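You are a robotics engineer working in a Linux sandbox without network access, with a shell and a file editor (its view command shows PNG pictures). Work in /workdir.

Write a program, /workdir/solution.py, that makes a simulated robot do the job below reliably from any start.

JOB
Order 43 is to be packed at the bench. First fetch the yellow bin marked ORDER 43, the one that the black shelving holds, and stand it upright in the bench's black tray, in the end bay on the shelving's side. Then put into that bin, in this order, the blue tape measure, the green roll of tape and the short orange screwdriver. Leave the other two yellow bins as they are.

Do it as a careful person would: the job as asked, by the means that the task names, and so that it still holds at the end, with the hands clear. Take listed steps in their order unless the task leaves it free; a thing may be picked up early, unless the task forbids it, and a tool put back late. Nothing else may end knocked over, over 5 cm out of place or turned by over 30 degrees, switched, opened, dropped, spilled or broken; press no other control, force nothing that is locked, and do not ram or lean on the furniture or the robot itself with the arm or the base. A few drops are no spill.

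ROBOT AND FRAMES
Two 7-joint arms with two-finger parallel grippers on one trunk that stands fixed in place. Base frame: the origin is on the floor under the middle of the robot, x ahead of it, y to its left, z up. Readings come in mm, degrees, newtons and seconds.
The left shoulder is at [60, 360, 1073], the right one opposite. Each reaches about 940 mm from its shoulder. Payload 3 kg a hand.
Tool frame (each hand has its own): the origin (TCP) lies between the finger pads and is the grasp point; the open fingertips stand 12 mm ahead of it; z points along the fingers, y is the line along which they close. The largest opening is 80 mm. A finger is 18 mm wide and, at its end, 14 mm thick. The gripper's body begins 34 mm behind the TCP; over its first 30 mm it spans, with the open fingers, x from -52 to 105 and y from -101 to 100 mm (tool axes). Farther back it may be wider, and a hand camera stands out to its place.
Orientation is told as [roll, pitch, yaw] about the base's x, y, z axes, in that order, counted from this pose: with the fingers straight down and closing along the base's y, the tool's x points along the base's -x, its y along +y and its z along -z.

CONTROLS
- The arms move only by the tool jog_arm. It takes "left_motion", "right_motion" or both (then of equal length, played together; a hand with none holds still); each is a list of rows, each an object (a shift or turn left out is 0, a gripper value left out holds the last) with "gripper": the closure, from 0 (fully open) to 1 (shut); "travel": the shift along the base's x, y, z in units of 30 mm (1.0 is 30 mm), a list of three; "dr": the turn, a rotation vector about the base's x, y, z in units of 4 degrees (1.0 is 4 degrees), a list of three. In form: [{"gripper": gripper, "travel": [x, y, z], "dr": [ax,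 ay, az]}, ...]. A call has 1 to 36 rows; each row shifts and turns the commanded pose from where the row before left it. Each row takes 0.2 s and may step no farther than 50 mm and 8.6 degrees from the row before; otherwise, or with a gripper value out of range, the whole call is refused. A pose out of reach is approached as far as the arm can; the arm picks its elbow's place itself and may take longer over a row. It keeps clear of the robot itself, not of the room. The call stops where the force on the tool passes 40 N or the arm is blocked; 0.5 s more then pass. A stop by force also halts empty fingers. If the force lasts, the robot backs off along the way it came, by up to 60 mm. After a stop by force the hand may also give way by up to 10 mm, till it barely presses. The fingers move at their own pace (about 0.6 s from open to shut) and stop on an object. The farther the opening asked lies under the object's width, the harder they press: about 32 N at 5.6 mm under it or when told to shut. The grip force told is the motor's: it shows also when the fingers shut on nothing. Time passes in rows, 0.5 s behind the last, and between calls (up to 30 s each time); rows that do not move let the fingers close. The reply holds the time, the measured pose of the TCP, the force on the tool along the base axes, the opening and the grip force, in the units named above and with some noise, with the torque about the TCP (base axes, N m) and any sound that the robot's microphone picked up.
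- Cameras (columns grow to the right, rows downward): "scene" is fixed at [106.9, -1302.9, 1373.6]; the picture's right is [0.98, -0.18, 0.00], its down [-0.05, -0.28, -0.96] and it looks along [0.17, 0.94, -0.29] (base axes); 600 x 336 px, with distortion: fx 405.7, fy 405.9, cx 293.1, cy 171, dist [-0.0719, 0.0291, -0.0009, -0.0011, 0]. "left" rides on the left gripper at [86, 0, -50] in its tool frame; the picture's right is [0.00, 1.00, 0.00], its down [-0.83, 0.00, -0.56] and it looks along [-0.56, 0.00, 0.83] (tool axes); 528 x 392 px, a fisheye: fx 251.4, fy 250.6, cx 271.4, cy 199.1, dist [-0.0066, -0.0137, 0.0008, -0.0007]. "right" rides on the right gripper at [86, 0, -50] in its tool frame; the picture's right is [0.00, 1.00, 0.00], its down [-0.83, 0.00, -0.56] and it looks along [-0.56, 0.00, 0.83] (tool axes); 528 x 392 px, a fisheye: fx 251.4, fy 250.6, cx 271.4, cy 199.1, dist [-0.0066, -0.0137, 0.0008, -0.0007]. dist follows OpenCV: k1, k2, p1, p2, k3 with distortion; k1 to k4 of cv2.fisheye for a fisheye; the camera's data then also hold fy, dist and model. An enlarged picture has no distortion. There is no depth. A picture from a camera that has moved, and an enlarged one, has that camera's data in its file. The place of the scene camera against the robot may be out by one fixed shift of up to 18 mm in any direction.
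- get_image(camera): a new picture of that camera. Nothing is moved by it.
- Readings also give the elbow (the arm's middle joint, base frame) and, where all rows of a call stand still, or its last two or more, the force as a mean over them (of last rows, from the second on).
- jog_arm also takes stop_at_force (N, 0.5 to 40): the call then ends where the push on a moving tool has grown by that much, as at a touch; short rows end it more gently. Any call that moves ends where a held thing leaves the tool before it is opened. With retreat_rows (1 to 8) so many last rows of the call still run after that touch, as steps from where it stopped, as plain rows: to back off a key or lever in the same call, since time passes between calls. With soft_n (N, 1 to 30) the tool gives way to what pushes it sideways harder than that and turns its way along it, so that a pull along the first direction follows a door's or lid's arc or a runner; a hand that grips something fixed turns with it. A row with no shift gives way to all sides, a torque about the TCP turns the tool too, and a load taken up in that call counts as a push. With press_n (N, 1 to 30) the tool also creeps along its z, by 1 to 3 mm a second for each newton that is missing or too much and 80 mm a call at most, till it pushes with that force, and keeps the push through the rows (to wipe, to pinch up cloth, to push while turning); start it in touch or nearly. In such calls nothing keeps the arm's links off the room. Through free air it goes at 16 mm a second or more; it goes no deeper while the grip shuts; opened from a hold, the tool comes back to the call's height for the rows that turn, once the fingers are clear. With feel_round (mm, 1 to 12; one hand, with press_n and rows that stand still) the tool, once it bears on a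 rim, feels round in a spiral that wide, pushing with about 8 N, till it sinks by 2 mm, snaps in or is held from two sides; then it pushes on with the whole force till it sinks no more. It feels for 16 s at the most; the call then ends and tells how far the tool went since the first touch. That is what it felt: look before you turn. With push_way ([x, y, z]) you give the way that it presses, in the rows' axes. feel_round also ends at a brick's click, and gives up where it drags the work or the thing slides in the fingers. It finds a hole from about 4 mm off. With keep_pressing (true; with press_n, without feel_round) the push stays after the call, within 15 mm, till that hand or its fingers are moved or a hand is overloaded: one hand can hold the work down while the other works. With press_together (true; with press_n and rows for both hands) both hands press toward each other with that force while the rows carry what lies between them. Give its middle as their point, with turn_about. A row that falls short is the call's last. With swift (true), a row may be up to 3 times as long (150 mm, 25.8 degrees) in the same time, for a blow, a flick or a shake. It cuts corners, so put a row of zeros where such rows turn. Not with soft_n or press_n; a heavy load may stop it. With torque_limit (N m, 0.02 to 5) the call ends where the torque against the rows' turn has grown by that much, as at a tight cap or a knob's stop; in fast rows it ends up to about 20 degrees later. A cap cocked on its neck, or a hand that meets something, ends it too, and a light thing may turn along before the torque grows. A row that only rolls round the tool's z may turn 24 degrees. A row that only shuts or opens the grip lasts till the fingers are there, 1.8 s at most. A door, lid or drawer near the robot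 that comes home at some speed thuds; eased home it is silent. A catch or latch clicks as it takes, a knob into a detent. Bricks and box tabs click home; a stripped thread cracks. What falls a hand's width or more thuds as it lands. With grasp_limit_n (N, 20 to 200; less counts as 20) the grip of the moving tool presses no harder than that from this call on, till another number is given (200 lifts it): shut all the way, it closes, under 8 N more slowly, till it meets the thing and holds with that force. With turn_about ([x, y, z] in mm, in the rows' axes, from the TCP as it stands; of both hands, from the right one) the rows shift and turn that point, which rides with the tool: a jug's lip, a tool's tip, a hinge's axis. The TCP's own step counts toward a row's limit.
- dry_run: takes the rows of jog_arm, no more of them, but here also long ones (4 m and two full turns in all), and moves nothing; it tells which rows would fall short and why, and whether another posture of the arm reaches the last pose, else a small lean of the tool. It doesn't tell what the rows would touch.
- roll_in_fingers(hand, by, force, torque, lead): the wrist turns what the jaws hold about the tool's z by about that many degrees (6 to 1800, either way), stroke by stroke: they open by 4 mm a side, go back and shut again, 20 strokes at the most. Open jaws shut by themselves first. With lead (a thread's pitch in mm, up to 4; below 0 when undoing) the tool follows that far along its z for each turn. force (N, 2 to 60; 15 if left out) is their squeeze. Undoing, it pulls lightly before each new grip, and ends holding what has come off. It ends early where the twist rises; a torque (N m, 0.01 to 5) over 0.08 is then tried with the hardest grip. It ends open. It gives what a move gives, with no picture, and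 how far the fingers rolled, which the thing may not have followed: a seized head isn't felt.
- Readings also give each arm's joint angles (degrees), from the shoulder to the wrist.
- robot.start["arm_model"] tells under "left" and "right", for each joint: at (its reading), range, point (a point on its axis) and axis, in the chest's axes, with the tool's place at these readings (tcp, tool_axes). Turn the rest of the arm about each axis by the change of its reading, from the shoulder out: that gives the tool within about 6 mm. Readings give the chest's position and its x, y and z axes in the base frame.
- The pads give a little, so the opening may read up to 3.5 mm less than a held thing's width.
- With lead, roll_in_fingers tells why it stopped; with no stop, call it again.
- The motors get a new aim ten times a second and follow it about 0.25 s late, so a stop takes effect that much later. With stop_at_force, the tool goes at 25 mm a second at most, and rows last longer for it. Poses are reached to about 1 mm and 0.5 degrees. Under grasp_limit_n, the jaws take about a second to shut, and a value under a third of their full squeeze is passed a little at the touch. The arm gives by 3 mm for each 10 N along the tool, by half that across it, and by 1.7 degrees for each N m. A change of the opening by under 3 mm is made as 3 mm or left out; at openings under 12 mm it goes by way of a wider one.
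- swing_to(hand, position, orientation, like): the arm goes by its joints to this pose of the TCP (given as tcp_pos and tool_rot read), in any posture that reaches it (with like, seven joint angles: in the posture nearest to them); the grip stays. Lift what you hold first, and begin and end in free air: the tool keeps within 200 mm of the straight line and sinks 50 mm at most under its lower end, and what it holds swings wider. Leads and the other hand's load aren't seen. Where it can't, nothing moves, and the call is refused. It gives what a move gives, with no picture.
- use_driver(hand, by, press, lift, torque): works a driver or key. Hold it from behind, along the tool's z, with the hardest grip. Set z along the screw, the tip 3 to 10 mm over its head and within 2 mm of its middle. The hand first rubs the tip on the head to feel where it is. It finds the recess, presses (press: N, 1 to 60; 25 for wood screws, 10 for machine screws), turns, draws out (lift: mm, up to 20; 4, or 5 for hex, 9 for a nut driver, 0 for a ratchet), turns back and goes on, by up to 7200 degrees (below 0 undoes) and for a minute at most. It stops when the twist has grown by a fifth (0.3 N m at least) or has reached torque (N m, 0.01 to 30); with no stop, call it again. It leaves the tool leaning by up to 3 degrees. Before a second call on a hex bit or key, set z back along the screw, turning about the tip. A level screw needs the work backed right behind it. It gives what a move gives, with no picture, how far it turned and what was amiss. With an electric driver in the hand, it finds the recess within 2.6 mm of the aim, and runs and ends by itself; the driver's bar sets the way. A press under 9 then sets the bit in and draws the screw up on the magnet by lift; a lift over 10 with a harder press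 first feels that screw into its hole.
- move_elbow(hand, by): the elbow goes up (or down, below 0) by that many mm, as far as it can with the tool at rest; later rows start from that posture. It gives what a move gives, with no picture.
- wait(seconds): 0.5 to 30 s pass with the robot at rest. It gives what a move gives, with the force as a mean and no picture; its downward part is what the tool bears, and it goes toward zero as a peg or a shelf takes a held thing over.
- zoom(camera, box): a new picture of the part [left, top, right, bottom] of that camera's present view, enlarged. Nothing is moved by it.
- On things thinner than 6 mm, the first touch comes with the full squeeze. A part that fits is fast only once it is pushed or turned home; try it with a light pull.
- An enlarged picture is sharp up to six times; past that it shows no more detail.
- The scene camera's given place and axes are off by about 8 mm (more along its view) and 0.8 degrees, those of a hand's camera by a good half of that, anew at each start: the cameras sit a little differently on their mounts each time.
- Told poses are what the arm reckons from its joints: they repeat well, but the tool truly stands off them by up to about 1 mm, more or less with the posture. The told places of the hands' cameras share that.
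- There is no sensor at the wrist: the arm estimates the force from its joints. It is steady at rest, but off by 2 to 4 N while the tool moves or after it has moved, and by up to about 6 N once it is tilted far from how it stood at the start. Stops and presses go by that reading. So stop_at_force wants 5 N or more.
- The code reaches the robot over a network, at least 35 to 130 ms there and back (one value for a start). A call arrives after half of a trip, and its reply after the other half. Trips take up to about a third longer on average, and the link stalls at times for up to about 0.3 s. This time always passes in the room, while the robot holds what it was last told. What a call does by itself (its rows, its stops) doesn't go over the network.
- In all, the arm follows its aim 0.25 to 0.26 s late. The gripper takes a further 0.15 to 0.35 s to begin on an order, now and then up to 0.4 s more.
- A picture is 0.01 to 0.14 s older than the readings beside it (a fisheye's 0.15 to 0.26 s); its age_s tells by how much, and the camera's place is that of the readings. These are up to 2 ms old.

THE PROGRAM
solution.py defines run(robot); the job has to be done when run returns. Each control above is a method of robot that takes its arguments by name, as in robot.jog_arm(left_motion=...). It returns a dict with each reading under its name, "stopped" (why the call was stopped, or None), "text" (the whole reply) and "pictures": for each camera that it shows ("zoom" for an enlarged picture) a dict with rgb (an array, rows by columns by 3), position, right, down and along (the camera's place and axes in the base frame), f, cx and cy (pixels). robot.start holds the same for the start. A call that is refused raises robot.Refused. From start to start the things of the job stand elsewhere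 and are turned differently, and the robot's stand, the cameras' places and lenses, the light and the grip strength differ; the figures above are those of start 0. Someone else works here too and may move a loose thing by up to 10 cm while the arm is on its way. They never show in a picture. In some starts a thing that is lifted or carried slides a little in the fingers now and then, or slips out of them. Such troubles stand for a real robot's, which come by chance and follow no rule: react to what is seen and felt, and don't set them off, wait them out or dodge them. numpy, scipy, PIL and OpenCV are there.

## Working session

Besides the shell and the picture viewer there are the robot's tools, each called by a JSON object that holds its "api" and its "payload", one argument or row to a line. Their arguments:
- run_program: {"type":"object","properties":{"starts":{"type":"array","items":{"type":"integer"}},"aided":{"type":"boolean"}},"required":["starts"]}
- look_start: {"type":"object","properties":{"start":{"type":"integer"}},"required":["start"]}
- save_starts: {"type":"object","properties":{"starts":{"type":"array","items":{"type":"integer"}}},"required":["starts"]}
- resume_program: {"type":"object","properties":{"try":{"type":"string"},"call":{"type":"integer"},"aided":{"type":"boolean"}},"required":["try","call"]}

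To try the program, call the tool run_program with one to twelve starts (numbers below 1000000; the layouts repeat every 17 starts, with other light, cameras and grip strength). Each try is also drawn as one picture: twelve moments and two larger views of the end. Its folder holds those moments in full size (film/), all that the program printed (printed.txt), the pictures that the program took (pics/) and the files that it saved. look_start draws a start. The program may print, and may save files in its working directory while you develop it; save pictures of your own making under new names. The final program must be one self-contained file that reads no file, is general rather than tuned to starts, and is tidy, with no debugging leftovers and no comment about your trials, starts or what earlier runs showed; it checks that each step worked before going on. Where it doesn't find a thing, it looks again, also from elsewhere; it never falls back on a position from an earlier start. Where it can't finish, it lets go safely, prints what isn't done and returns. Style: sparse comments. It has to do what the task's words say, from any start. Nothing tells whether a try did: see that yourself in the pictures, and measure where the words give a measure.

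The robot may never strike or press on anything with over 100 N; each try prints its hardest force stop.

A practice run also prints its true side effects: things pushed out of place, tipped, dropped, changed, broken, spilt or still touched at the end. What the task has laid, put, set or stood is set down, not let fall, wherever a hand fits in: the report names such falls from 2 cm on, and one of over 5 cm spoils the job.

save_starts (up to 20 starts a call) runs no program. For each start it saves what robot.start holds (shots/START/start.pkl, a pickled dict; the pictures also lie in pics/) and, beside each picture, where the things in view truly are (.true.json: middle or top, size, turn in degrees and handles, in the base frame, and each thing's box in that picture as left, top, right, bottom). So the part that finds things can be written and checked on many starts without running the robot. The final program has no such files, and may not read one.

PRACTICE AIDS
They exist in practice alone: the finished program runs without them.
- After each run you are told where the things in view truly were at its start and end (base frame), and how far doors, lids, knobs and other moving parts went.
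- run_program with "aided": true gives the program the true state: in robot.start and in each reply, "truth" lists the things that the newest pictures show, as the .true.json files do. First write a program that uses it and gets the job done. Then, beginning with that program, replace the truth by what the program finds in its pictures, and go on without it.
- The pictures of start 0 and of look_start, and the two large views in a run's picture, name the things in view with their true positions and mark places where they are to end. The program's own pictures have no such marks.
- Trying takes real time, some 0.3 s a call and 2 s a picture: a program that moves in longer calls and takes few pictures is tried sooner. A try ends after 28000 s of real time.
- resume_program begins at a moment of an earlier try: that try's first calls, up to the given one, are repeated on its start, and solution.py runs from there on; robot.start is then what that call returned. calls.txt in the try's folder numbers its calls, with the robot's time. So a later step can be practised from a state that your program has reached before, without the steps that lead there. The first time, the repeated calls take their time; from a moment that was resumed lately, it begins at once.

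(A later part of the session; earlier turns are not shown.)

```bash
cd /workdir; wc -l src/*.py; cat build.sh; tail -60 solution.py
```

```text
  109 src/a_geo.py
  113 src/b_things.py
  118 src/c_arm.py
  231 src/d_see.py
   62 src/e_rig.py
  245 src/f_plan.py
  431 src/g_job.py
   60 src/z_dbg.py
 1369 total
#!/bin/bash
cd /workdir/src
F="a_geo.py b_things.py c_arm.py d_see.py e_rig.py f_plan.py g_job.py"
if [ "$1" = final ]; then cat $F | grep -v '#DBG' | python3 -c "import sys; sys.stdout.write(sys.stdin.read().rstrip()+'\n')" > ../solution.py
elif [ "$1" = light ]; then cat $F z_dbg.py | grep -v 'rig.shot(.*#DBG' > ../solution.py
else cat $F z_dbg.py > ../solution.py; fi
cat $F z_dbg.py > ../dev.py
python3 -m pyflakes ../solution.py 2>/dev/null; python3 -c "import ast;ast.parse(open('../solution.py').read())"
            def call(**kw):
                DBG['n'] += 1
                try: r = getattr(robot, name)(**kw)
                except robot.Refused as e:
                    dbg('REFUSED', name, str(e)[:200]); raise
                extra = [l for l in r['text'].split('\n') if not l.startswith(('time', 'left_', 'right_', 'chest', 'picture', 'truth', 'left joints allow', 'right joints allow', 'stops so far', 'hardest press')) and l.strip()]
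                if name not in ('zoom', 'get_image', 'wait') and (r['stopped'] or extra): dbg('>>', name, ' | '.join(extra).replace('the commanded pose now lies on the row'+chr(39)+'s line, as far along as the tool got','').replace('the force on the tool changed by as much as was asked','TOUCH')[:130] if extra else r['stopped'])
                DBG['last'] = r.get('truth')
                for t in r.get('truth') or []:
                    if t['name'] in TRUE_NAMES.values() and not (t['name'] == 'parts bin' and abs(t['yaw'] + 90) < 5 and t['centre'][1] > -150):
                        DBG['truth'][t['name']] = (DBG['n'], t)
                return r
            return call
    job.rig.robot = Spy()
def dbg_true(name):
    n, t = DBG['truth'].get(TRUE_NAMES[name], (None, None))
    return t if n == DBG['n'] else None
def dbg_shot(tag, shot, job, extra=None):
    pic = dict(shot.picture); pic['rgb'] = cv2.imencode('.png', np.uint8(np.round(pic['rgb'])))[1]
    hand = min(OTHER, key=lambda h: distance(job.rig.tool(h), shot.tool))
    DBG['log'].append(dict(tag=tag, n=DBG['n'], pic=pic, tool=shot.tool, in_front=shot.in_front, mount=shot.mount, truth=DBG.get('last'), hand=hand,
                           bay=job.cell.bay, bins=job.cell.other_bins, extra=extra, opening=job.rig.opening(hand), lying={k.name: v for k, v in job.cell.lying.items()}))
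    name = 'bin' if tag.startswith('bin_') else tag.partition(' ')[2]
    t = dbg_true(name) if name in TRUE_NAMES and not tag.startswith('seen') else None
    if t: dbg(' ', tag, 'true', t['centre'], t['yaw'], 'tilt', t.get('tilt'), 'foot', t['foot_top_z'][0], 'in tool', placed(np.linalg.inv(shot.tool), [t['centre']])[0], 'w', job.rig.opening(hand))
def dbg_seen(thing, shot, spot, rest, fit, job):
    dbg_shot('seen ' + thing.name, shot, job, (spot, rest, fit))
    t = dbg_true(thing.name)
    err = '' if not t else f"err {spot[:2, 3] - t['centre'][:2]} {wrapped(heading(spot) - t['yaw'] - 90 * (thing is BIN)) * (thing is not ROLL):.1f} tilt {t.get('tilt')}"
    dbg('seen', thing.name, spot[:3, 3], f'{heading(spot):.1f}', 'rest', rest, 'fit', fit, err)
def dbg_end():
    dbg('cpu', time.process_time() - DBG['t0'])
    pickle.dump(DBG['log'], open('log.pkl', 'wb'))

def dbg_extra(job):
    if not EXTRA and job.cell.bay[0, 3] < 460: return
    global BIN_IN_BAY
    keep = BIN_IN_BAY
    BIN_IN_BAY = pose((-28, 10, TRAY), turn(181)); dbg('EXTRA displace')
    if job.take_bin(): job.set_bin()
    BIN_IN_BAY = keep; job.find_bin(); dbg('EXTRA in bay', job.bin_in_bay()); job.stand_bin()
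EXTRA = False

def run(robot):
    job = Job(robot); dbg_start(job); rig, cell = job.rig, job.cell
    job.survey(); job.find_bin(); job.stand_bin(); job.find_item(TAPE_MEASURE)
    near = min(cell.pose_of(i)[0, 3] - cell.bay[0, 3] for i in ITEMS if i in cell.lying and cell.pose_of(i)[1, 3] - cell.bay[1, 3] < 150)
    stages = [((0, -35, 840), 183, 0), ((60, 0, 850), 172, 0), ((0, 0, 879), 180, 0), ((-50, -30, 880), 195, 0)] + ([((190, 5, 842), 179, 0)] if near > 380 else [])
    for place, yaw, _ in stages:
        try:
            dbg('STAGE', place, yaw)
            held = job.take_bin()
            goal = cell.bay @ pose(place, turn(yaw)) @ np.linalg.inv(held)
            rig.jog('right', [shifted(rig.tool('right'), 25 * UP), shifted(goal, 20 * UP), goal], 15)
            job.let_go('right', 48)
            job.find_bin(); job.stand_bin()
            t = DBG['truth']['parts bin'][1]; print(place, yaw, '->', t['centre'], t['yaw'], t['tilt'])
        except Trouble as e:
            print(place, 'TROUBLE', e); break
    job.withdraw(); dbg_end()
```

```bash
cd /workdir; cat src/g_job.py
```

```text
# ---------------------------------------------------------------- the job

PAIR_YS = -83.5, 83.5
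PAIR = Thing('pair of bins', 'yellow', 215, [(points + [0, y, 0], True) for y in PAIR_YS for points, _ in BIN.pieces],
             NO_BALLS, [(pose(), [])])
PAIR_TO_BAY = np.array([13.5, -255.5, -TRAY])
BIN_OFF_SHELF = pose((-100, -190, SHELF + 20), turn(207))
BIN_IN_BAY = pose((0, 0, TRAY), turn(180))


class Job:
    def __init__(self, robot):
        self.rig = Rig(robot)
        self.cell = Cell(self.rig)
        self.calibrated = set()
        self.done = set()
        self.floor_hidden = 0.

    # ---- moving

    def travel(self, hand, goal, load=NO_BALLS, skip=None):
        """Goes to a posture through free air; False if it was stopped."""
        balls = np.vstack([hand_balls(self.rig.opening(hand)), load])
        return all(self.rig.swing(hand, q) for q in self.cell.way(hand, goal, balls, skip))

    def go(self, hand, goal):
        if not (self.travel(hand, goal) or self.travel(hand, goal)):
            raise Trouble(f'the {hand} arm was stopped on its way')

    def parked(self, hand):
        return tool_pose((330, 1.25 * self.rig.arms[hand].shoulder[1], 1300))

    def park(self, hand):
        goal = self.parked(hand)
        if distance(self.rig.tool(hand), goal) > 30:
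            self.go(hand, self.cell.posture(hand, goal[None], hand_balls(80)))

    def look(self, hand, point, yaws, pitches, distances):
        self.go(hand, self.cell.outlook(hand, np.asarray(point, float), yaws, pitches, distances))
        return self.rig.shot(hand)

    def looks(self, hand, outlooks, pitches, distances):
        """Yields each point that the camera can be aimed at, with its picture."""
        for point, yaws in outlooks:
            try:
                yield point, self.look(hand, point, yaws, pitches, distances)
            except Trouble:
                continue

    def lower(self, hand, goal, touch_height):
        """Goes down to a touch or the goal, slowly near the height expected; how far above that height it ended."""
        near = shifted(goal, (max(touch_height, 0) + 10) * UP)
        if self.rig.tool(hand)[2, 3] < near[2, 3] or self.rig.jog(hand, near, 5, touch=9):
            self.rig.jog(hand, goal, 1.5, touch=6)
        dbg('lowered', hand, 'above goal', (self.rig.tool(hand) - goal)[:3, 3], 'expected', touch_height)  #DBG
        return (self.rig.tool(hand) - goal)[2, 3] - max(touch_height, 0)

    def let_go(self, hand, opening=80):
        self.rig.grip(hand, opening)
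        self.rig.jog(hand, backed(self.rig.tool(hand), HOVER), 12)
        if opening < 80:
            self.rig.grip(hand, 80)

    def withdraw(self):
        """Sets down whatever a hand still holds, and takes both hands clear."""
        rig = self.rig
        for hand in OTHER:
            try:
                if rig.opening(hand) > 1 and rig.state[f'{hand}_grasp_force'] > 5:
                    if rig.jog(hand, shifted(rig.tool(hand), (DECK - rig.tool(hand)[2, 3]) * UP), 4, touch=7):
                        raise Trouble('there is nothing under it to set its load on')
                    self.let_go(hand, min(rig.opening(hand) + 40, 80))
                elif rig.opening(hand) < 75:
                    rig.grip(hand, 80)
                self.park(hand)
            except (Trouble, rig.robot.Refused) as trouble:
                print(f'The {hand} hand could not be taken clear: {trouble}.')

    # ---- finding

    def survey(self):
        """Finds the two standing bins and from them the end bay, and calibrates the right camera on them."""
        rig, cell = self.rig, self.cell
        for hand in OTHER:
            level = self.parked(hand)
            level[2, 3] = max(level[2, 3], rig.tool(hand)[2, 3] + 20)
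            rig.jog(hand, level, 35)
        outlooks = [(np.array([x, y, 900]), (0, -20)) for x, y in ((430, -50), (600, -150), (450, 150), (350, -250))]
        for point, shot in self.looks('right', outlooks, (10, 20), (520,)):
            spot, _, fit = locate(PAIR, shot, point, TRAY, 220, (-8, 0, 8))
            dbg('pair', spot[:3, 3], heading(spot), fit)  #DBG
            if fit > .75:
                break
        else:
            raise Trouble('the tray was not found')
        cell.other_bins = [spot @ pose((0, y, 0)) for y in PAIR_YS]
        cell.bay = pose(spot[:3, 3] + PAIR_TO_BAY)
        self.calibrate('right', [shot], (-80, 90, 170))
        cell.bay = pose(np.mean(cell.other_bins, 0)[:3, 3] + PAIR_TO_BAY)
        dbg('bay', cell.bay[:3, 3], [(T[:3, 3], heading(T)) for T in cell.other_bins])  #DBG

    def calibrate(self, hand, shots, yaws):
        cell = self.cell
        middle = np.mean(cell.other_bins, 0)[:3, 3] + 90 * UP
        for yaw, away in zip(yaws, (400, 300, 340)):
            shots.append(self.look(hand, middle, (yaw, yaw + 20, yaw - 20), (12, 24, 0), (away, away + 60)))
        for shot in shots: dbg_shot('cal', shot, self)  #DBG
        bins = cell.other_bins + ([cell.pose_of(BIN)] if BIN in self.done else [])
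        mount, bins, fit = calibrate(shots, bins, bool(self.calibrated))
        dbg('mount', hand, mount, fit)  #DBG
        if fit < .8:
            raise Trouble(f'the {hand} camera could not be calibrated')
        self.rig.mounts[hand], cell.other_bins = mount, bins[:2]
        self.calibrated.add(hand)

    def spot_bin(self, shot, place, floor, spread, yaws=range(0, 360, 15)):
        beside = [(T, BIN.pieces) for T in self.cell.other_bins]
        spot, _, fit = locate(BIN, shot, place, floor, spread, yaws, beside)
        dbg_seen(BIN, shot, spot, 0, fit, self)  #DBG
        if fit > .7:
            self.cell.lying[BIN] = spot, 0
        return fit > .7

    def check_bin(self, shot):
        """Looks for the bin about where it was last."""
        spot = self.cell.pose_of(BIN)
        floor = SHELF if self.cell.bin_on_shelf() else self.cell.floor_under(spot[:3, 3])
        return self.spot_bin(shot, spot[:3, 3], floor, 110, heading(spot) + np.arange(-30, 31, 10))

    def find_bin(self):
        shelf = [(self.cell.bay_point(x, -520, SHELF + 70), (-90, -70, -110)) for x in (-310, -60, -500)]
        tray = [(self.cell.bay_point(0, 0, TRAY + 70), yaws) for yaws in ((70, 50), (0, -20))]
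        deck = [(self.cell.bay_point(250, 50, DECK + 70), (10, 40))]
        outlooks = shelf + tray + deck if self.cell.bin_on_shelf() else tray + deck + shelf
        for point, shot in self.looks('right', outlooks, (0, -12, 12), (370, 430)):
            if self.spot_bin(shot, point, point[2] - 70, 170):
                return
        raise Trouble('the bin was not found')

    def spot_item(self, item, shot, near=None, least=.4):
        """Looks for the item at the patches of its colour and notes it; the fit, or 0 if that is under the least."""
        cell = self.cell
        places = shot.patches(item.colour, cell.bay, np.arange(-160, 540, 3), np.arange(-115, 680, 3), DECK + 25)
        if near is not None:
            places = [place for place in places if np.linalg.norm((place - near)[:2]) < 150]
        found = [locate(item, shot, place, cell.floor_under(place), 30) for place in places[:4]]
        found = [result for result in found if cell.on_bench(result[0])]
        spot, rest, fit = max(found, key=lambda result: result[2], default=(pose(), 0, 0))
        dbg_seen(item, shot, spot, rest, fit, self)  #DBG
        if fit < least:
            return 0
        cell.lying[item] = spot, rest
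        return fit

    def find_item(self, item):
        """Looks over the deck from several sides, noting all the items that are still to be packed."""
        self.park('left')
        outlooks = [(self.cell.bay_point(x, y, DECK + 20), yaws) for x, y, yaws in (
            (330, 250, (10, 30)), (330, 380, (60, 90)), (300, 100, (-60, -40)), (200, 150, (170, 150)),
            (100, 250, (90, 60)))]
        best = {other: .35 for other in ITEMS if other not in self.done}
        for _, shot in self.looks('right', outlooks, (0, 12, -12), (340, 400)):
            best = {other: max(fit, self.spot_item(other, shot, least=fit)) for other, fit in best.items()}
            if best[item] > .55:
                break
        return item in self.cell.lying

    def seen_in_bin(self, item):
        """Counts the item as packed if the bin shows its colour, or a part of its floor is newly hidden."""
        middle = self.cell.pose_of(BIN)[:3, 3] + 20 * UP
        floor = grid(np.arange(-100, 110, 4), np.arange(-48, 49, 4), [12]).T
        for _, shot in self.looks('right', [(middle, yaws) for yaws in ((90, 70), (0, -20))], (34, 26), (330, 380)):
            self.check_bin(shot)
            T = self.cell.pose_of(BIN)
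            coloured = shot.patches(item.colour, T, np.arange(-112, 120, 2), np.arange(-56, 57, 2), 30)
            hidden = 1 - shot.sample(shot.mask('yellow'), placed(T, floor)[None]).mean()
            dbg('in bin', item.name, len(coloured), hidden)  #DBG
            if coloured or hidden > self.floor_hidden + .05:
                self.floor_hidden = hidden
                self.done.add(item)
                return True
        return False

    # ---- the bin

    def take_bin(self):
        """Grips a wall of the bin and lifts it; the bin's pose in the fingers, or None if that failed."""
        rig, cell = self.rig, self.cell
        wall, lean = grid((0, 1), np.array([6, 10, 14, 18, 24]) - (0 if cell.bin_on_shelf() else 6))
        grips = BIN_GRIPS[wall.astype(int)]
        for _ in range(6):
            grasps = cell.pose_of(BIN) @ grips @ pose(axes=turn(0, 0, lean))
            index, hover, _ = cell.approaches('right', grasps, lean / 2 + 25 * wall, hand_balls(48), BIN)
            if index is None:
                raise Trouble('the bin stands where the hand cannot take it')
            grasp = grasps[index]
            dbg('bin grasp', wall[index], lean[index], dbg_angles(grasp))  #DBG
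            if distance(rig.tool('right'), backed(grasp, 50)) < 6:
                break
            if distance(rig.tool('right'), backed(grasp, HOVER)) < 15:
                rig.jog('right', backed(grasp, 50))
            else:
                self.go('right', hover)
            if not self.check_bin(rig.shot('right')):
                return None
        else:
            return None
        rig.grip('right', 48)
        if rig.jog('right', grasp, 4, touch=9):
            rig.grip('right', 0)
            dbg('bin grip', rig.opening('right'), rig.state['right_grasp_force'])  #DBG
            if self.holds_bin() and rig.opening('right') < 12:
                rig.jog('right', shifted(grasp, self.bin_lift() * UP), 6)
                dbg_shot('bin_lifted', rig.shot('right'), self)  #DBG
                if self.holds_bin():
                    return np.linalg.inv(grips[index])
        dbg('bin grasp failed', rig.opening('right'))  #DBG
        self.let_go('right', 48)
        return None

    def bin_lift(self):
        """A bin with things in it is slid, not lifted."""
        return 3 if self.done - {BIN} else 38

    def holds_bin(self):
        return self.rig.opening('right') > 1.2

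    def set_bin(self, held):
        rig, cell = self.rig, self.cell
        load, goal = balls_at(held, BIN.balls), cell.bay @ BIN_IN_BAY @ np.linalg.inv(held)
        stations = [cell.bay @ BIN_OFF_SHELF @ np.linalg.inv(held)] if cell.bin_on_shelf() else []
        if distance(rig.tool('right'), goal) > 150:
            stations.append(shifted(goal, 65 * UP))
        for station in stations:
            q = cell.posture('right', station[None], np.vstack([hand_balls(0), load]), skip=BIN, least=15)
            if not any(not self.holds_bin() or self.travel('right', q, load, BIN) for _ in range(2)):
                raise Trouble('the arm was stopped with the bin')
        dbg_shot('bin_above', rig.shot('right'), self)  #DBG
        cell.lying[BIN] = cell.bay @ BIN_IN_BAY, 0
        if not self.holds_bin(): dbg('bin lost', rig.opening('right'))  #DBG
        if self.holds_bin():
            rig.jog('right', shifted(goal, self.bin_lift() * UP), 8)
            if self.lower('right', shifted(goal, -10 * UP), 10) > 12:     # it hangs askew and has to settle
                rig.jog('right', shifted(goal, 3 * UP), 3, touch=20)
        self.let_go('right', 48)

    def stand_bin(self):
        """Takes the bin from where it was last seen until it is seen in its bay, unless an item lies in the way."""
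        for _ in range(6):
            if self.cell.in_bay(BIN):
                self.done.add(BIN)
                return
            self.done.discard(BIN)
            if any(self.cell.in_bay(item) for item in ITEMS if item in self.cell.lying):
                return
            self.park('left')
            held = self.take_bin()
            if held is not None:
                self.set_bin(held)
            self.find_bin()
        raise Trouble('the bin could not be stood in its bay')

    # ---- the items

    def reach_for(self, item):
        """Brings a hand just before the item, looking anew at each halt; the pick, or None if the item is lost."""
        rig, cell = self.rig, self.cell
        seen_by = None
        for _ in range(9):
            pick = cell.best_pick(item, seen_by)
            hand, near = pick.hand, backed(pick.grasp, 50)
            dbg('pick', item.name, hand, pick.direct, 'cost', pick.cost, pick.grasp[:3, 3], dbg_angles(pick.grasp), pick.hover)  #DBG
            at_hand = hand == seen_by and np.abs(rig.joints(hand) - pick.hover).max() < 25
            if at_hand and distance(rig.tool(hand), near) < 15:
                rig.jog(hand, near)
                return pick
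            if at_hand and distance(rig.tool(hand), backed(pick.grasp, HOVER)) < 35:
                rig.jog(hand, near, 12)
            else:
                if seen_by:
                    rig.jog(seen_by, shifted(rig.tool(seen_by), 30 * UP))
                self.park(OTHER[hand])
                if hand not in self.calibrated:
                    self.calibrate(hand, [], (-90, 0, 90))
                self.go(hand, pick.hover)
            if not self.spot_item(item, rig.shot(hand), cell.pose_of(item)[:3, 3]):
                break
            seen_by = hand
        del cell.lying[item]
        return None

    def grasp(self, item, pick):
        """Goes in and grips, noting in the pick how the item is held; False if it is not."""
        rig, hand = self.rig, pick.hand
        if rig.jog(hand, pick.grasp, 3, touch=8):
            dbg_shot('at ' + item.name, rig.shot(hand), self)  #DBG
            rig.grip(hand, 0)
            dbg('grip', rig.opening(hand), rig.state[hand + '_grasp_force'])  #DBG
            excess = rig.opening(hand) - pick.width
            if -8 < excess < (6 if pick.direct else 20):
                if excess > 3:      # it has not turned square to the fingers
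                    pick.held = np.linalg.inv(pick.grasp) @ self.cell.pose_of(item)
                pick.width = rig.opening(hand)
                return True
        dbg('grasp failed', rig.opening(hand))  #DBG
        self.let_go(hand)
        del self.cell.lying[item]
        return False

    def empty(self, pick):
        return self.rig.opening(pick.hand) < .45 * pick.width or 'left the tool' in (self.rig.state['stopped'] or '')

    def slipped(self, pick):
        """Whether the fingers have lost their item; if so they are opened."""
        lost = self.empty(pick)
        if lost:
            dbg('LOST', self.rig.tool(pick.hand)[:3, 3])  #DBG
            self.rig.grip(pick.hand, 80)
        return lost

    def lift(self, item, pick):
        del self.cell.lying[item]
        self.rig.jog(pick.hand, shifted(backed(pick.grasp, 15), 25 * UP), 6)
        if self.slipped(pick):
            self.rig.jog(pick.hand, backed(pick.grasp, HOVER), 12)
            return False
        dbg_shot('lifted ' + item.name, self.rig.shot(pick.hand), self)  #DBG
        return True

    def carry(self, item, pick, goal):
        """Takes the held item to a posture; False if it slipped out."""
        for _ in range(3):
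            arrived = self.travel(pick.hand, goal, balls_at(pick.held, item.balls))
            if self.slipped(pick):
                return False
            if arrived:
                return True
        raise Trouble(f'the arm was stopped with the {item.name}')

    def hand_over(self, item, pick):
        """Moves the gripped item to where the right hand can take it for the bin."""
        rig, cell, hand = self.rig, self.cell, pick.hand
        goal, hover, spot = cell.handover(item, pick)
        dbg('handover', goal[:3, 3], dbg_angles(goal))  #DBG
        rest = cell.lying[item][1]
        if self.lift(item, pick) and self.carry(item, pick, hover):
            if rig.jog(hand, shifted(goal, 35 * UP), 12):
                dbg_shot('over ' + item.name, rig.shot(hand), self)  #DBG
                self.lower(hand, shifted(goal, -4 * UP), 4)
            if not self.slipped(pick):
                cell.lying[item] = spot, rest
            self.let_go(hand)

    def set_in(self, item, pick):
        """From over the bin, sets the item down on the first place that is free, and comes out again."""
        rig, cell = self.rig, self.cell
        for slot, early in item.slots:
            self.check_bin(rig.shot('right', balls_at(pick.held, item.balls)))
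            dbg_shot('above ' + item.name, rig.shot('right'), self)  #DBG
            above, goal, touch = cell.drop(item, pick, slot)
            dbg('drop', placed(np.linalg.inv(cell.pose_of(BIN)), goal[None, :3, 3]), dbg_angles(goal), touch)  #DBG
            if rig.jog('right', above) and rig.jog('right', shifted(goal, 45 * UP), 5, touch=9):
                self.lower('right', goal, touch)
            down = distance(rig.tool('right'), goal) < max(touch, 0) + early or self.empty(pick)
            if down:
                dbg_shot('down ' + item.name, rig.shot('right'), self)  #DBG
                rig.grip('right', min(rig.opening('right') + LOOSE, 80))
                dbg_shot('let ' + item.name, rig.shot('right'), self)  #DBG
            rig.jog('right', shifted(rig.tool('right'), 45 * UP), 8)
            rig.jog('right', above, 12)
            if down or self.empty(pick):
                rig.grip('right', 80)
                return
        raise Trouble(f'the {item.name} met something on its way into the bin')

    def put_in(self, item, pick):
        """Takes the gripped item into the bin, low over the deck and past the other bins."""
        above = self.cell.drop(item, pick, item.slots[0][0])[0]
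        if not self.lift(item, pick):
            return
        gate, rise = self.cell.gate(above, np.vstack([hand_balls(pick.width), balls_at(pick.held, item.balls)]))
        dbg('gate', self.rig.arms['right'].pose(gate)[:3, 3] - self.cell.bay[:3, 3], gate)  #DBG
        if not self.carry(item, pick, gate):
            return
        self.rig.jog('right', [rise, above], 30)
        dbg('above', self.rig.joints('right'))  #DBG
        if not self.slipped(pick):
            self.set_in(item, pick)
        self.seen_in_bin(item)

    def pack(self, item):
        for _ in range(10):
            if item in self.cell.lying or self.find_item(item):
                pick = self.reach_for(item)
                if pick and self.grasp(item, pick):
                    (self.put_in if pick.direct else self.hand_over)(item, pick)
            elif not self.seen_in_bin(item):
                raise Trouble(f'the {item.name} was not found')
            if item in self.done:
                return
        raise Trouble(f'the {item.name} could not be put into the bin')

    def work(self):
        """Does whatever is still to be done, with a fresh look at everything loose."""
        if 'right' not in self.calibrated:
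            self.survey()
        self.find_bin()
        self.stand_bin()
        self.cell.lying = {BIN: self.cell.lying[BIN]}
        for item in ITEMS:
            if item not in self.done:
                self.pack(item)
                self.stand_bin()


def run(robot):
    job = Job(robot)
    dbg_start(job)  #DBG
    for _ in range(3):
        try:
            job.work()
            break
        except (Trouble, robot.Refused) as trouble:
            print(f'Trouble: {trouble}.')
        except Exception:  #DBG
            import traceback; traceback.print_exc(); break  #DBG
        finally:
            job.withdraw()
    undone = [thing.name for thing in (BIN, *ITEMS) if thing not in job.done]
    print(f'Not in place: {", ".join(undone)}.' if undone else 'Order 43 is packed.')
    dbg_end()  #DBG
```

```bash
cd /workdir; cat src/a_geo.py src/b_things.py src/c_arm.py
```

```text
"""Packs order 43: fetches its bin from the shelving into the tray and fills it. Units: mm and degrees."""
import itertools
from dataclasses import dataclass

import cv2
import numpy as np
from scipy.spatial.transform import Rotation

DECK, TRAY, SHELF = 826., 814., 998.
DOWN = np.diag([-1., 1., -1.])
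UP = np.array([0., 0., 1.])
OTHER = {'left': 'right', 'right': 'left'}


class Trouble(Exception):
    """A step that did not work."""


# ---------------------------------------------------------------- geometry

def turn(yaw=0., pitch=0., roll=0.):
    angles = np.stack(np.broadcast_arrays(pitch, roll, yaw), -1)
    return Rotation.from_euler('yxz', angles, degrees=True).as_matrix()


def pose(position=(0., 0., 0.), axes=np.eye(3)):
    position = np.asarray(position, float)
    T = np.zeros(np.broadcast_shapes(position.shape[:-1], axes.shape[:-2]) + (4, 4))
    T[..., :3, :3], T[..., :3, 3], T[..., 3, 3] = axes, position, 1
    return T


def tool_pose(position, yaw=0., pitch=0., roll=0.):
    """Fingers down; a positive pitch raises the camera's side."""
    return pose(position, turn(yaw, pitch, roll) @ DOWN)


def shifted(T, by):
    return pose(by) @ T


def backed(T, by):
    return T @ pose([0, 0, -by])


def placed(T, points):
    return np.asarray(points, float) @ T[..., :3, :3].swapaxes(-1, -2) + T[..., None, :3, 3]


def heading(T):
    return np.degrees(np.arctan2(T[..., 1, 0], T[..., 0, 0]))


def wrapped(angle):
    return (angle + 180) % 360 - 180


def rotation_between(A, B):
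    return Rotation.from_matrix(B[..., :3, :3] @ A[..., :3, :3].swapaxes(-1, -2)).as_rotvec(degrees=True)


def distance(A, B):
    return np.linalg.norm(A[..., :3, 3] - B[..., :3, 3], axis=-1)


def grid(*values):
    return np.array(list(itertools.product(*values)), float).T


def beads(a, b, radius, pitch=None):
    """A row of balls [x, y, z, radius] from a to b."""
    count = int(np.ceil(np.linalg.norm(np.subtract(b, a)) / (pitch or 1.4 * radius))) + 1
    return np.c_[np.linspace(a, b, count), np.full(count, radius)]


def circle(radius, count=20):
    angle = np.linspace(0, 2 * np.pi, count, endpoint=False)
    return radius * np.c_[np.cos(angle), np.sin(angle)]


def balls_at(T, balls):
    centres = placed(T, balls[:, :3])
    return np.concatenate([centres, np.broadcast_to(balls[:, 3:], centres.shape[:-1] + (1,))], -1)


def boxes_at(T, corners):
    return [(np.linalg.inv(T @ pose(np.add(a, b) / 2)), np.abs(np.subtract(b, a)) / 2) for a, b in corners]


def box_gaps(balls, boxes):
    """The distance of each ball from the nearest box."""
    points = np.ascontiguousarray(balls[..., :3].reshape(-1, 3).T, np.float32)
    nearest = np.full(points.shape[1], 1e3, np.float32)
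    for inverse, half in boxes:
        inverse = inverse.astype(np.float32)
        out = np.abs(inverse[:3, :3] @ points + inverse[:3, 3:]) - half[:, None].astype(np.float32)
        nearest = np.minimum(nearest, np.sqrt((np.maximum(out, 0) ** 2).sum(0)) + np.minimum(out.max(0), 0))
    return nearest.reshape(balls.shape[:-1]) - balls[..., 3]


def ball_gaps(balls, others):
    """The distance of each ball from the nearest of the others."""
    nearest = np.full(balls.shape[:-1], 1e3, np.float32)
    x, y, z = np.moveaxis(balls[..., :3], -1, 0).astype(np.float32)
    for a, b, c, radius in np.asarray(others, np.float32):
        nearest = np.minimum(nearest, np.sqrt((x - a) ** 2 + (y - b) ** 2 + (z - c) ** 2) - radius)
    return nearest - balls[..., 3]


# ---------------------------------------------------------------- the things

@dataclass(eq=False)
class Thing:
    name: str
    colour: str
    radius: float
    pieces: list        # convex parts as a camera sees them
    balls: np.ndarray   # its bulk
    rests: list         # per way of lying: its pose over a spot, and its holds
    fair_fit: float = .75       # a worse fit to its picture hints that it lies propped up
    slots: tuple = ()   # to be tried in turn: a place along the bin, and how early it may touch there
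    seat: tuple = (0, 0, 0)     # where in the tool a hold comes to lie
    pitches: tuple = ()         # of the tool when it takes the thing for the bin: least, best, most


def piece(corners, coloured=True, anchor=(0, 0, 0)):
    """A convex part; the part with the nearer anchor hides the other."""
    return np.vstack([anchor, corners]), coloured


def block(a, b):
    return grid(*zip(a, b)).T


def prism(outline, y0, y1):
    return np.array([(x, y, z) for x, z in outline for y in (y0, y1)], float)


def lathe(*rings):
    return np.vstack([np.c_[np.full(16, x), circle(radius, 16) * [1, .9]] for x, radius in rings])


def puck(radius, z0, z1):
    return np.array([(x, y, z) for x, y in circle(radius, 28) for z in (z0, z1)])


def bin_pieces():
    side = [(-118, 0), (94, 0), (125, 25), (134.5, 69), (117.5, 126), (-116, 126)]
    half = [62.5 + z / 31 for _, z in side]
    parts = [[(x, sign * y, z) for (x, z), y in zip(side[:4], half) for sign in (1, -1)],
             [(x, sign * y, z) for (x, z), y in ((side[0], half[0]), (side[5], half[5])) for sign in (1, -1)],
             block((-134.5, -70.5, 116), (-116, 70.5, 126)), block((-118, -66.5, 0), (92, 66.5, 6))]
    for sign in (1, -1):
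        parts.append([(x, sign * (y - inset), z) for (x, z), y in zip(side, half) for inset in (0, 3)])
        parts.append(block((-134.5, sign * 60, 116), (117.5, sign * 70.5, 126)))
    return [piece(part) for part in parts]


def tape_measure_pieces():
    disc = circle(26) + [-1.5, 1]
    button = placed(pose((21.4, 0, 27.3), turn(0, 38)), puck(1, -1.2, 1.2) * [9.2, 7.8, 1])
    return [piece(prism([*circle(34) * [1, .94] - .5, (34, -32), (-33, -32)], -15.7, 15.7), False),
            piece(prism(disc, 15.7, 18.3), True, (0, 31, 0)), piece(prism(disc, -15.7, -18.3), True, (0, -31, 0)),
            piece(block((-21, -18.3, -11), (17.5, -18.6, 11)), False, (0, -33, 0)),
            piece(block((-12, 18.3, -18), (9, 19.7, 25.5)), False, (0, 33, 0)), piece(button, True, (21, 0, 27))]


def screwdriver_pieces():
    cap, neck = (-38, 17.6), (-6.3, 12.8)
    return [piece(lathe((-45.5, 9), (-42.7, 14.4), cap), True, (-68, 0, 0)),
            piece(lathe(cap, (-25, 17.5), neck), False, (-10, 0, 0)),
            piece(lathe(neck, (.6, 13.8), (4.3, 13.2)), True, (-2, 0, 0)),
            piece(lathe((4.3, 3), (47.5, 3)), False, (10, 0, 0))]


# A hold: its x and height over the spot, the tool's yaw, the width gripped, a cost, and whether it suits the bin.
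FLAT_HOLDS = [(0, 26, yaw, 67 if yaw % 180 == 0 else 71, yaw % 180 / 30, True) for yaw in (0, 90, 180, 270)]
TAPE_MEASURE = Thing(
    'tape measure', 'blue', 52, tape_measure_pieces(),
    np.array([(x, 0, z, 16) for x, z in circle(18, 10)] + [(x, 0, -22, 11) for x in (-24, 0, 24)]),
    [(pose((0, 0, 33.3)), [(x, 45, yaw, 32, abs(x) / 3, x == 0) for x in (0, -12, 12) for yaw in (0, 180)]
      + [(0, 36, yaw, 70, 14, False) for yaw in (90, 270)]),
     (pose((0, 0, 16), turn(0, 0, 90)), FLAT_HOLDS), (pose((0, 0, 16), turn(0, 0, -90)), FLAT_HOLDS)],
    slots=((75, 35), (62, 45)), pitches=(5, 15, 25))
ROLL = Thing(
    'roll of tape', 'green', 34, [piece(puck(31, -9.5, 9.5)), piece(puck(18, 9.5, 9.6), False, (0, 0, 1)),
                                  piece(puck(18, -9.5, -9.6), False, (0, 0, -1))],
    np.array([(x, y, 0, 9.5) for x, y in circle(21.5, 16)]),
    [(pose((0, 0, 9.5)), [(0, 9.5, yaw, 62, 0, True) for yaw in range(0, 360, 10)]),
     (pose((0, 0, 31), turn(0, 0, 90)), [(0, 42, yaw, 19, 0, True) for yaw in (0, 180)])],
    slots=((-9, 9), (60, 45), (-9, 45), (25, 80)), seat=(-4, 0, 9), pitches=(-15, 10, 35))
SCREWDRIVER = Thing(
    'screwdriver', 'orange', 52, screwdriver_pieces(),
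    np.vstack([[(-30, 0, 0, 17), (-22, 0, 0, 17), (-12, 0, 0, 14), (-4, 0, 0, 12)],
               beads((10, 0, -1), (44, 0, -4), 3.5)]),
    [(pose((0, 0, 15.5), turn(0, 5)), [(x, 19, yaw, width, cost, yaw == 0 and cost == 0) for yaw in (0, 180)
                                       for x, width, cost in ((-26, 35, 0), (-15, 32, 4), (-2, 27, 9))])],
    slots=((-9, 25), (60, 30), (-9, 45), (25, 80)), pitches=(-15, 10, 25))
ITEMS = (TAPE_MEASURE, ROLL, SCREWDRIVER)

# The bin's x points to its low front; its origin lies under its middle.
BIN = Thing('bin', 'yellow', 165, bin_pieces(),
            np.array([(x, y, z, 14) for x, y, z in grid(np.linspace(-104, 120, 5), (-57, 57), (14, 64, 113)).T]),
            [(pose(), [])], fair_fit=.93)
BIN_OUTLINE = [((-134.5, -71, 0), (134.5, 71, 127))]
BIN_WALLS = [((-134, -71, 0), (-118, 71, 127)), ((128, -71, 0), (134, 71, 70)), ((108, -71, 0), (134, 71, 20))] + [
    ((-134, sign * inner, 0), (front, sign * 71, top))
    for sign in (1, -1) for inner, front, top in ((59, 134, 60), (61, 130, 120), (68, 122, 127))]
BIN_FLOOR, BIN_TOP = 4., 127.
BIN_GRIPS = tool_pose([(-121, 0, 101), (0, 65, 101)], [90, 0], 0, -2)   # under the lip, at the back and at a side

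# The fixed furniture, from the floor under the middle of the end bay.
TOPS = [((-230, -135, 700), (520, 1100, TRAY)), ((167, -135, 700), (520, 1100, DECK)),
        ((-230, 430, 700), (520, 1100, DECK)), ((-230, -135, 700), (520, -85, DECK)),
        ((-230, -135, 700), (-166, 1100, DECK)), ((168, -66, 700), (243, 70, 836)),
        ((-755, -900, 940), (125, -430, SHELF))]
FITTINGS = [((395, -130, DECK), (490, 45, 1185)), ((350, -115, DECK), (400, -35, 1000)),
            ((310, -85, DECK), (360, -35, 880)), ((-160, 690, DECK), (250, 1100, 930)),
            ((-755, -900, 1391), (125, -430, 1450)),
            ((80, -475, 0), (125, -430, 1450)), ((-755, -475, 0), (-710, -430, 1450))]


# ---------------------------------------------------------------- the arms

# link, then a ball about the right shoulder with all joints at zero; the left arm is its mirror image
LINK_BALLS = np.array([
    (0, 0, -60, 0, 60), (0, 0, 0, -120, 62), (0, 0, 0, -180, 62),
    (1, 0, 65, 0, 60), (1, 0, 25, 70, 58), (1, 0, 0, 120, 58), (1, 0, 0, 170, 58),
    (2, 0, 0, 216, 58), (2, 25, 25, 265, 55), (2, 82, 60, 316, 54), (2, 82, 20, 316, 54),
    (3, 82, -20, 316, 54), (3, 82, -60, 316, 54), (3, 30, -25, 365, 55), (3, 0, 0, 411, 57),
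    (4, 0, 0, 460, 56), (4, 0, 10, 495, 48), (4, 0, 52, 530, 40), (4, 0, 80, 570, 32), (4, 0, 88, 610, 32),
    (4, 0, 92, 650, 34), (4, 0, 82, 700, 48), (4, 0, 35, 700, 50),
    (5, 0, -9, 700, 50), (5, -45, 0, 690, 48), (5, -88, 0, 655, 46), (5, -88, 0, 705, 46), (5, -88, 0, 740, 46)])
PALM_BALLS = np.vstack(
    [beads((0, -84, -54), (0, 84, -54), 18), beads((0, -78, -86), (0, 78, -86), 23),
     beads((0, 0, -140), (0, 0, -170), 45, 30), beads((34, 0, -118), (-34, 0, -118), 10, 68),
     beads((30, 0, -95), (78, 0, -75), 6), beads((-45, 0, -51), (-45, 0, -74), 8), [(93, 0, -60, 16)],
     [(x, y, z, 5) for x, z in ((95, -49), (82, -58), (104, -62), (91, -71)) for y in (-8, 8)]]
    + [beads((x, -96, -40), (x, 96, -40), 6, 24) for x in (-11, 11)])
NO_BALLS = np.zeros((0, 4))
SWING_BEND = 44.    # a straighter elbow leaves a swing's end too near to the edge of reach


def finger_balls(opening):
    one = np.array([(-3, 7, 5, 7), (3, 7, 5, 7), (0, 10, -8, 10), (0, 12, -24, 11)]) + [0, opening / 2, 0, 0]
    return np.vstack([one, one * [1, -1, 1, 1]])


def hand_balls(opening):
    return np.vstack([finger_balls(opening), PALM_BALLS])


class Arm:
    """Kinematics of one arm, for many postures at once."""

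    def __init__(self, start, hand):
        model = start['arm_model'][hand]
        chest = pose(start['chest position'], np.array(start['chest axes']).T)
        self.at = np.array(model['at'])
        self.low, self.high = np.array(model['range']).T + [[8, 8, 8, 29, 8, 8, 6], [-8, -8, -8, -8, -8, -6, -6]]
        self.points = placed(chest, model['point'])
        self.axes = np.array(model['axis']) @ chest[:3, :3].T
        self.axes /= np.linalg.norm(self.axes, axis=1, keepdims=True)
        self.twists = np.zeros((7, 4, 4))
        self.twists[:, :3, :3] = np.cross(np.eye(3), self.axes[:, None])
        self.twists[:, :3, 3] = np.cross(self.points, self.axes)
        self.tool = chest @ pose(model['tcp'], Rotation.from_matrix(np.array(model['tool_axes']).T).as_matrix())
        self.shoulder, self.side = self.points[0], np.sign(self.axes[0, 2])
        self.links = LINK_BALLS[:, 0]
        at_zero = np.linalg.inv(self.frames(np.zeros(7)))[self.links]
        self.link_points = placed(at_zero, (self.shoulder + LINK_BALLS[:, 1:4] * [1, self.side, 1])[:, None])

    def frames(self, q):
        angle = np.radians(q - self.at)[..., None, None]
        steps = np.eye(4) + np.sin(angle) * self.twists + (1 - np.cos(angle)) * (self.twists @ self.twists)
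        for i in range(1, 7):
            steps[..., i, :, :] = steps[..., i - 1, :, :] @ steps[..., i, :, :]
        return steps

    def pose(self, q):
        return self.frames(q)[..., 6, :, :] @ self.tool

    def balls(self, q):
        centres = placed(self.frames(q)[..., self.links, :, :], self.link_points)[..., 0, :]
        return np.concatenate([centres, np.broadcast_to(LINK_BALLS[:, 4:], centres.shape[:-1] + (1,))], -1)

    def solve(self, q, goals, rounds=30, bend=0.):
        """The postures nearest to q that reach the goals, and whether they do; bend is the elbow's least."""
        low = np.r_[self.low[:3], max(self.low[3], bend), self.low[4:]]
        for _ in range(rounds):
            F = self.frames(q)
            T = F[:, 6] @ self.tool
            axes = (F[..., :3, :3] @ self.axes[..., None])[..., 0]
            levers = T[:, None, :3, 3] - placed(F, self.points[:, None])[:, :, 0]
            Jt = np.concatenate([np.cross(axes, levers) / 1000, axes], -1)
            miss = np.c_[(goals - T)[..., :3, 3] / 1000, np.radians(rotation_between(T, goals))]
            step = np.degrees(Jt @ np.linalg.solve(Jt.swapaxes(1, 2) @ Jt + 1e-4 * np.eye(6), miss[..., None]))[..., 0]
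            longest = np.abs(step).max(1, keepdims=True)
            q = np.clip(q + step * 15 / np.maximum(longest, 15), low, self.high)
            if longest.max() < .02:
                break
        T = self.pose(q)
        return q, (distance(T, goals) < .5) & (np.linalg.norm(rotation_between(T, goals), axis=-1) < .3)

    def postures(self, goals, swivels=(0, -40, 40)):
        """Elbow-up postures for the goals, with the index of the goal that each one reaches."""
        index = np.repeat(np.arange(len(goals)), len(swivels))
        goals, swivel = goals[index], np.tile(swivels, len(index) // len(swivels))
        wrist = backed(goals, 210)[:, :3, 3] - self.shoulder
        far = np.hypot(wrist[:, 0], wrist[:, 1])
        q = np.zeros((len(goals), 7))
        q[:, 0] = np.degrees(np.arctan2(wrist[:, 1], wrist[:, 0])) * self.side - swivel
        q[:, 2] = swivel
        q[:, 1] = np.interp(far, [300, 800], [-30, 70]) - np.degrees(np.arctan2(wrist[:, 2], far))
        q[:, 3] = np.interp(far, [300, 600, 800], [160, 105, 45])
        q[:, 5] = np.minimum(q[:, 1] + q[:, 3], 165)
        local = self.pose(q)[:, :3, :3].swapaxes(1, 2) @ goals[:, :3, :3]
        middle = (self.low[6] + self.high[6]) / 2
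        q[:, 6] = middle + wrapped(heading(local) * np.sign(self.axes[6] @ self.tool[:3, 2]) - middle)
        q, good = self.solve(np.clip(q, self.low, self.high), goals)
        return q[good], index[good]

    def follow(self, q, goals, steps=3):
        """The postures on the straight way from q to the goals, and whether the way can be gone."""
        first = self.pose(q)
        swing = rotation_between(first, goals)
        way, good = [q], np.ones(len(q), bool)
        for part in np.linspace(0, 1, steps + 1)[1:]:
            axes = Rotation.from_rotvec(part * swing, degrees=True).as_matrix() @ first[:, :3, :3]
            q, reached = self.solve(q, pose((first + part * (goals - first))[:, :3, 3], axes), 8)
            way.append(q)
            good &= reached
        return np.stack(way, 1), good

    def strain(self, q):
        """A cost for postures near the joints' ends or with the elbow turned aside."""
        room = np.minimum(q - self.low, self.high - q)
        return (np.maximum(12 - room, 0) ** 2).sum(-1) / 30 + (q[..., 2] / 40) ** 2 + (q[..., 4] / 80) ** 2
```

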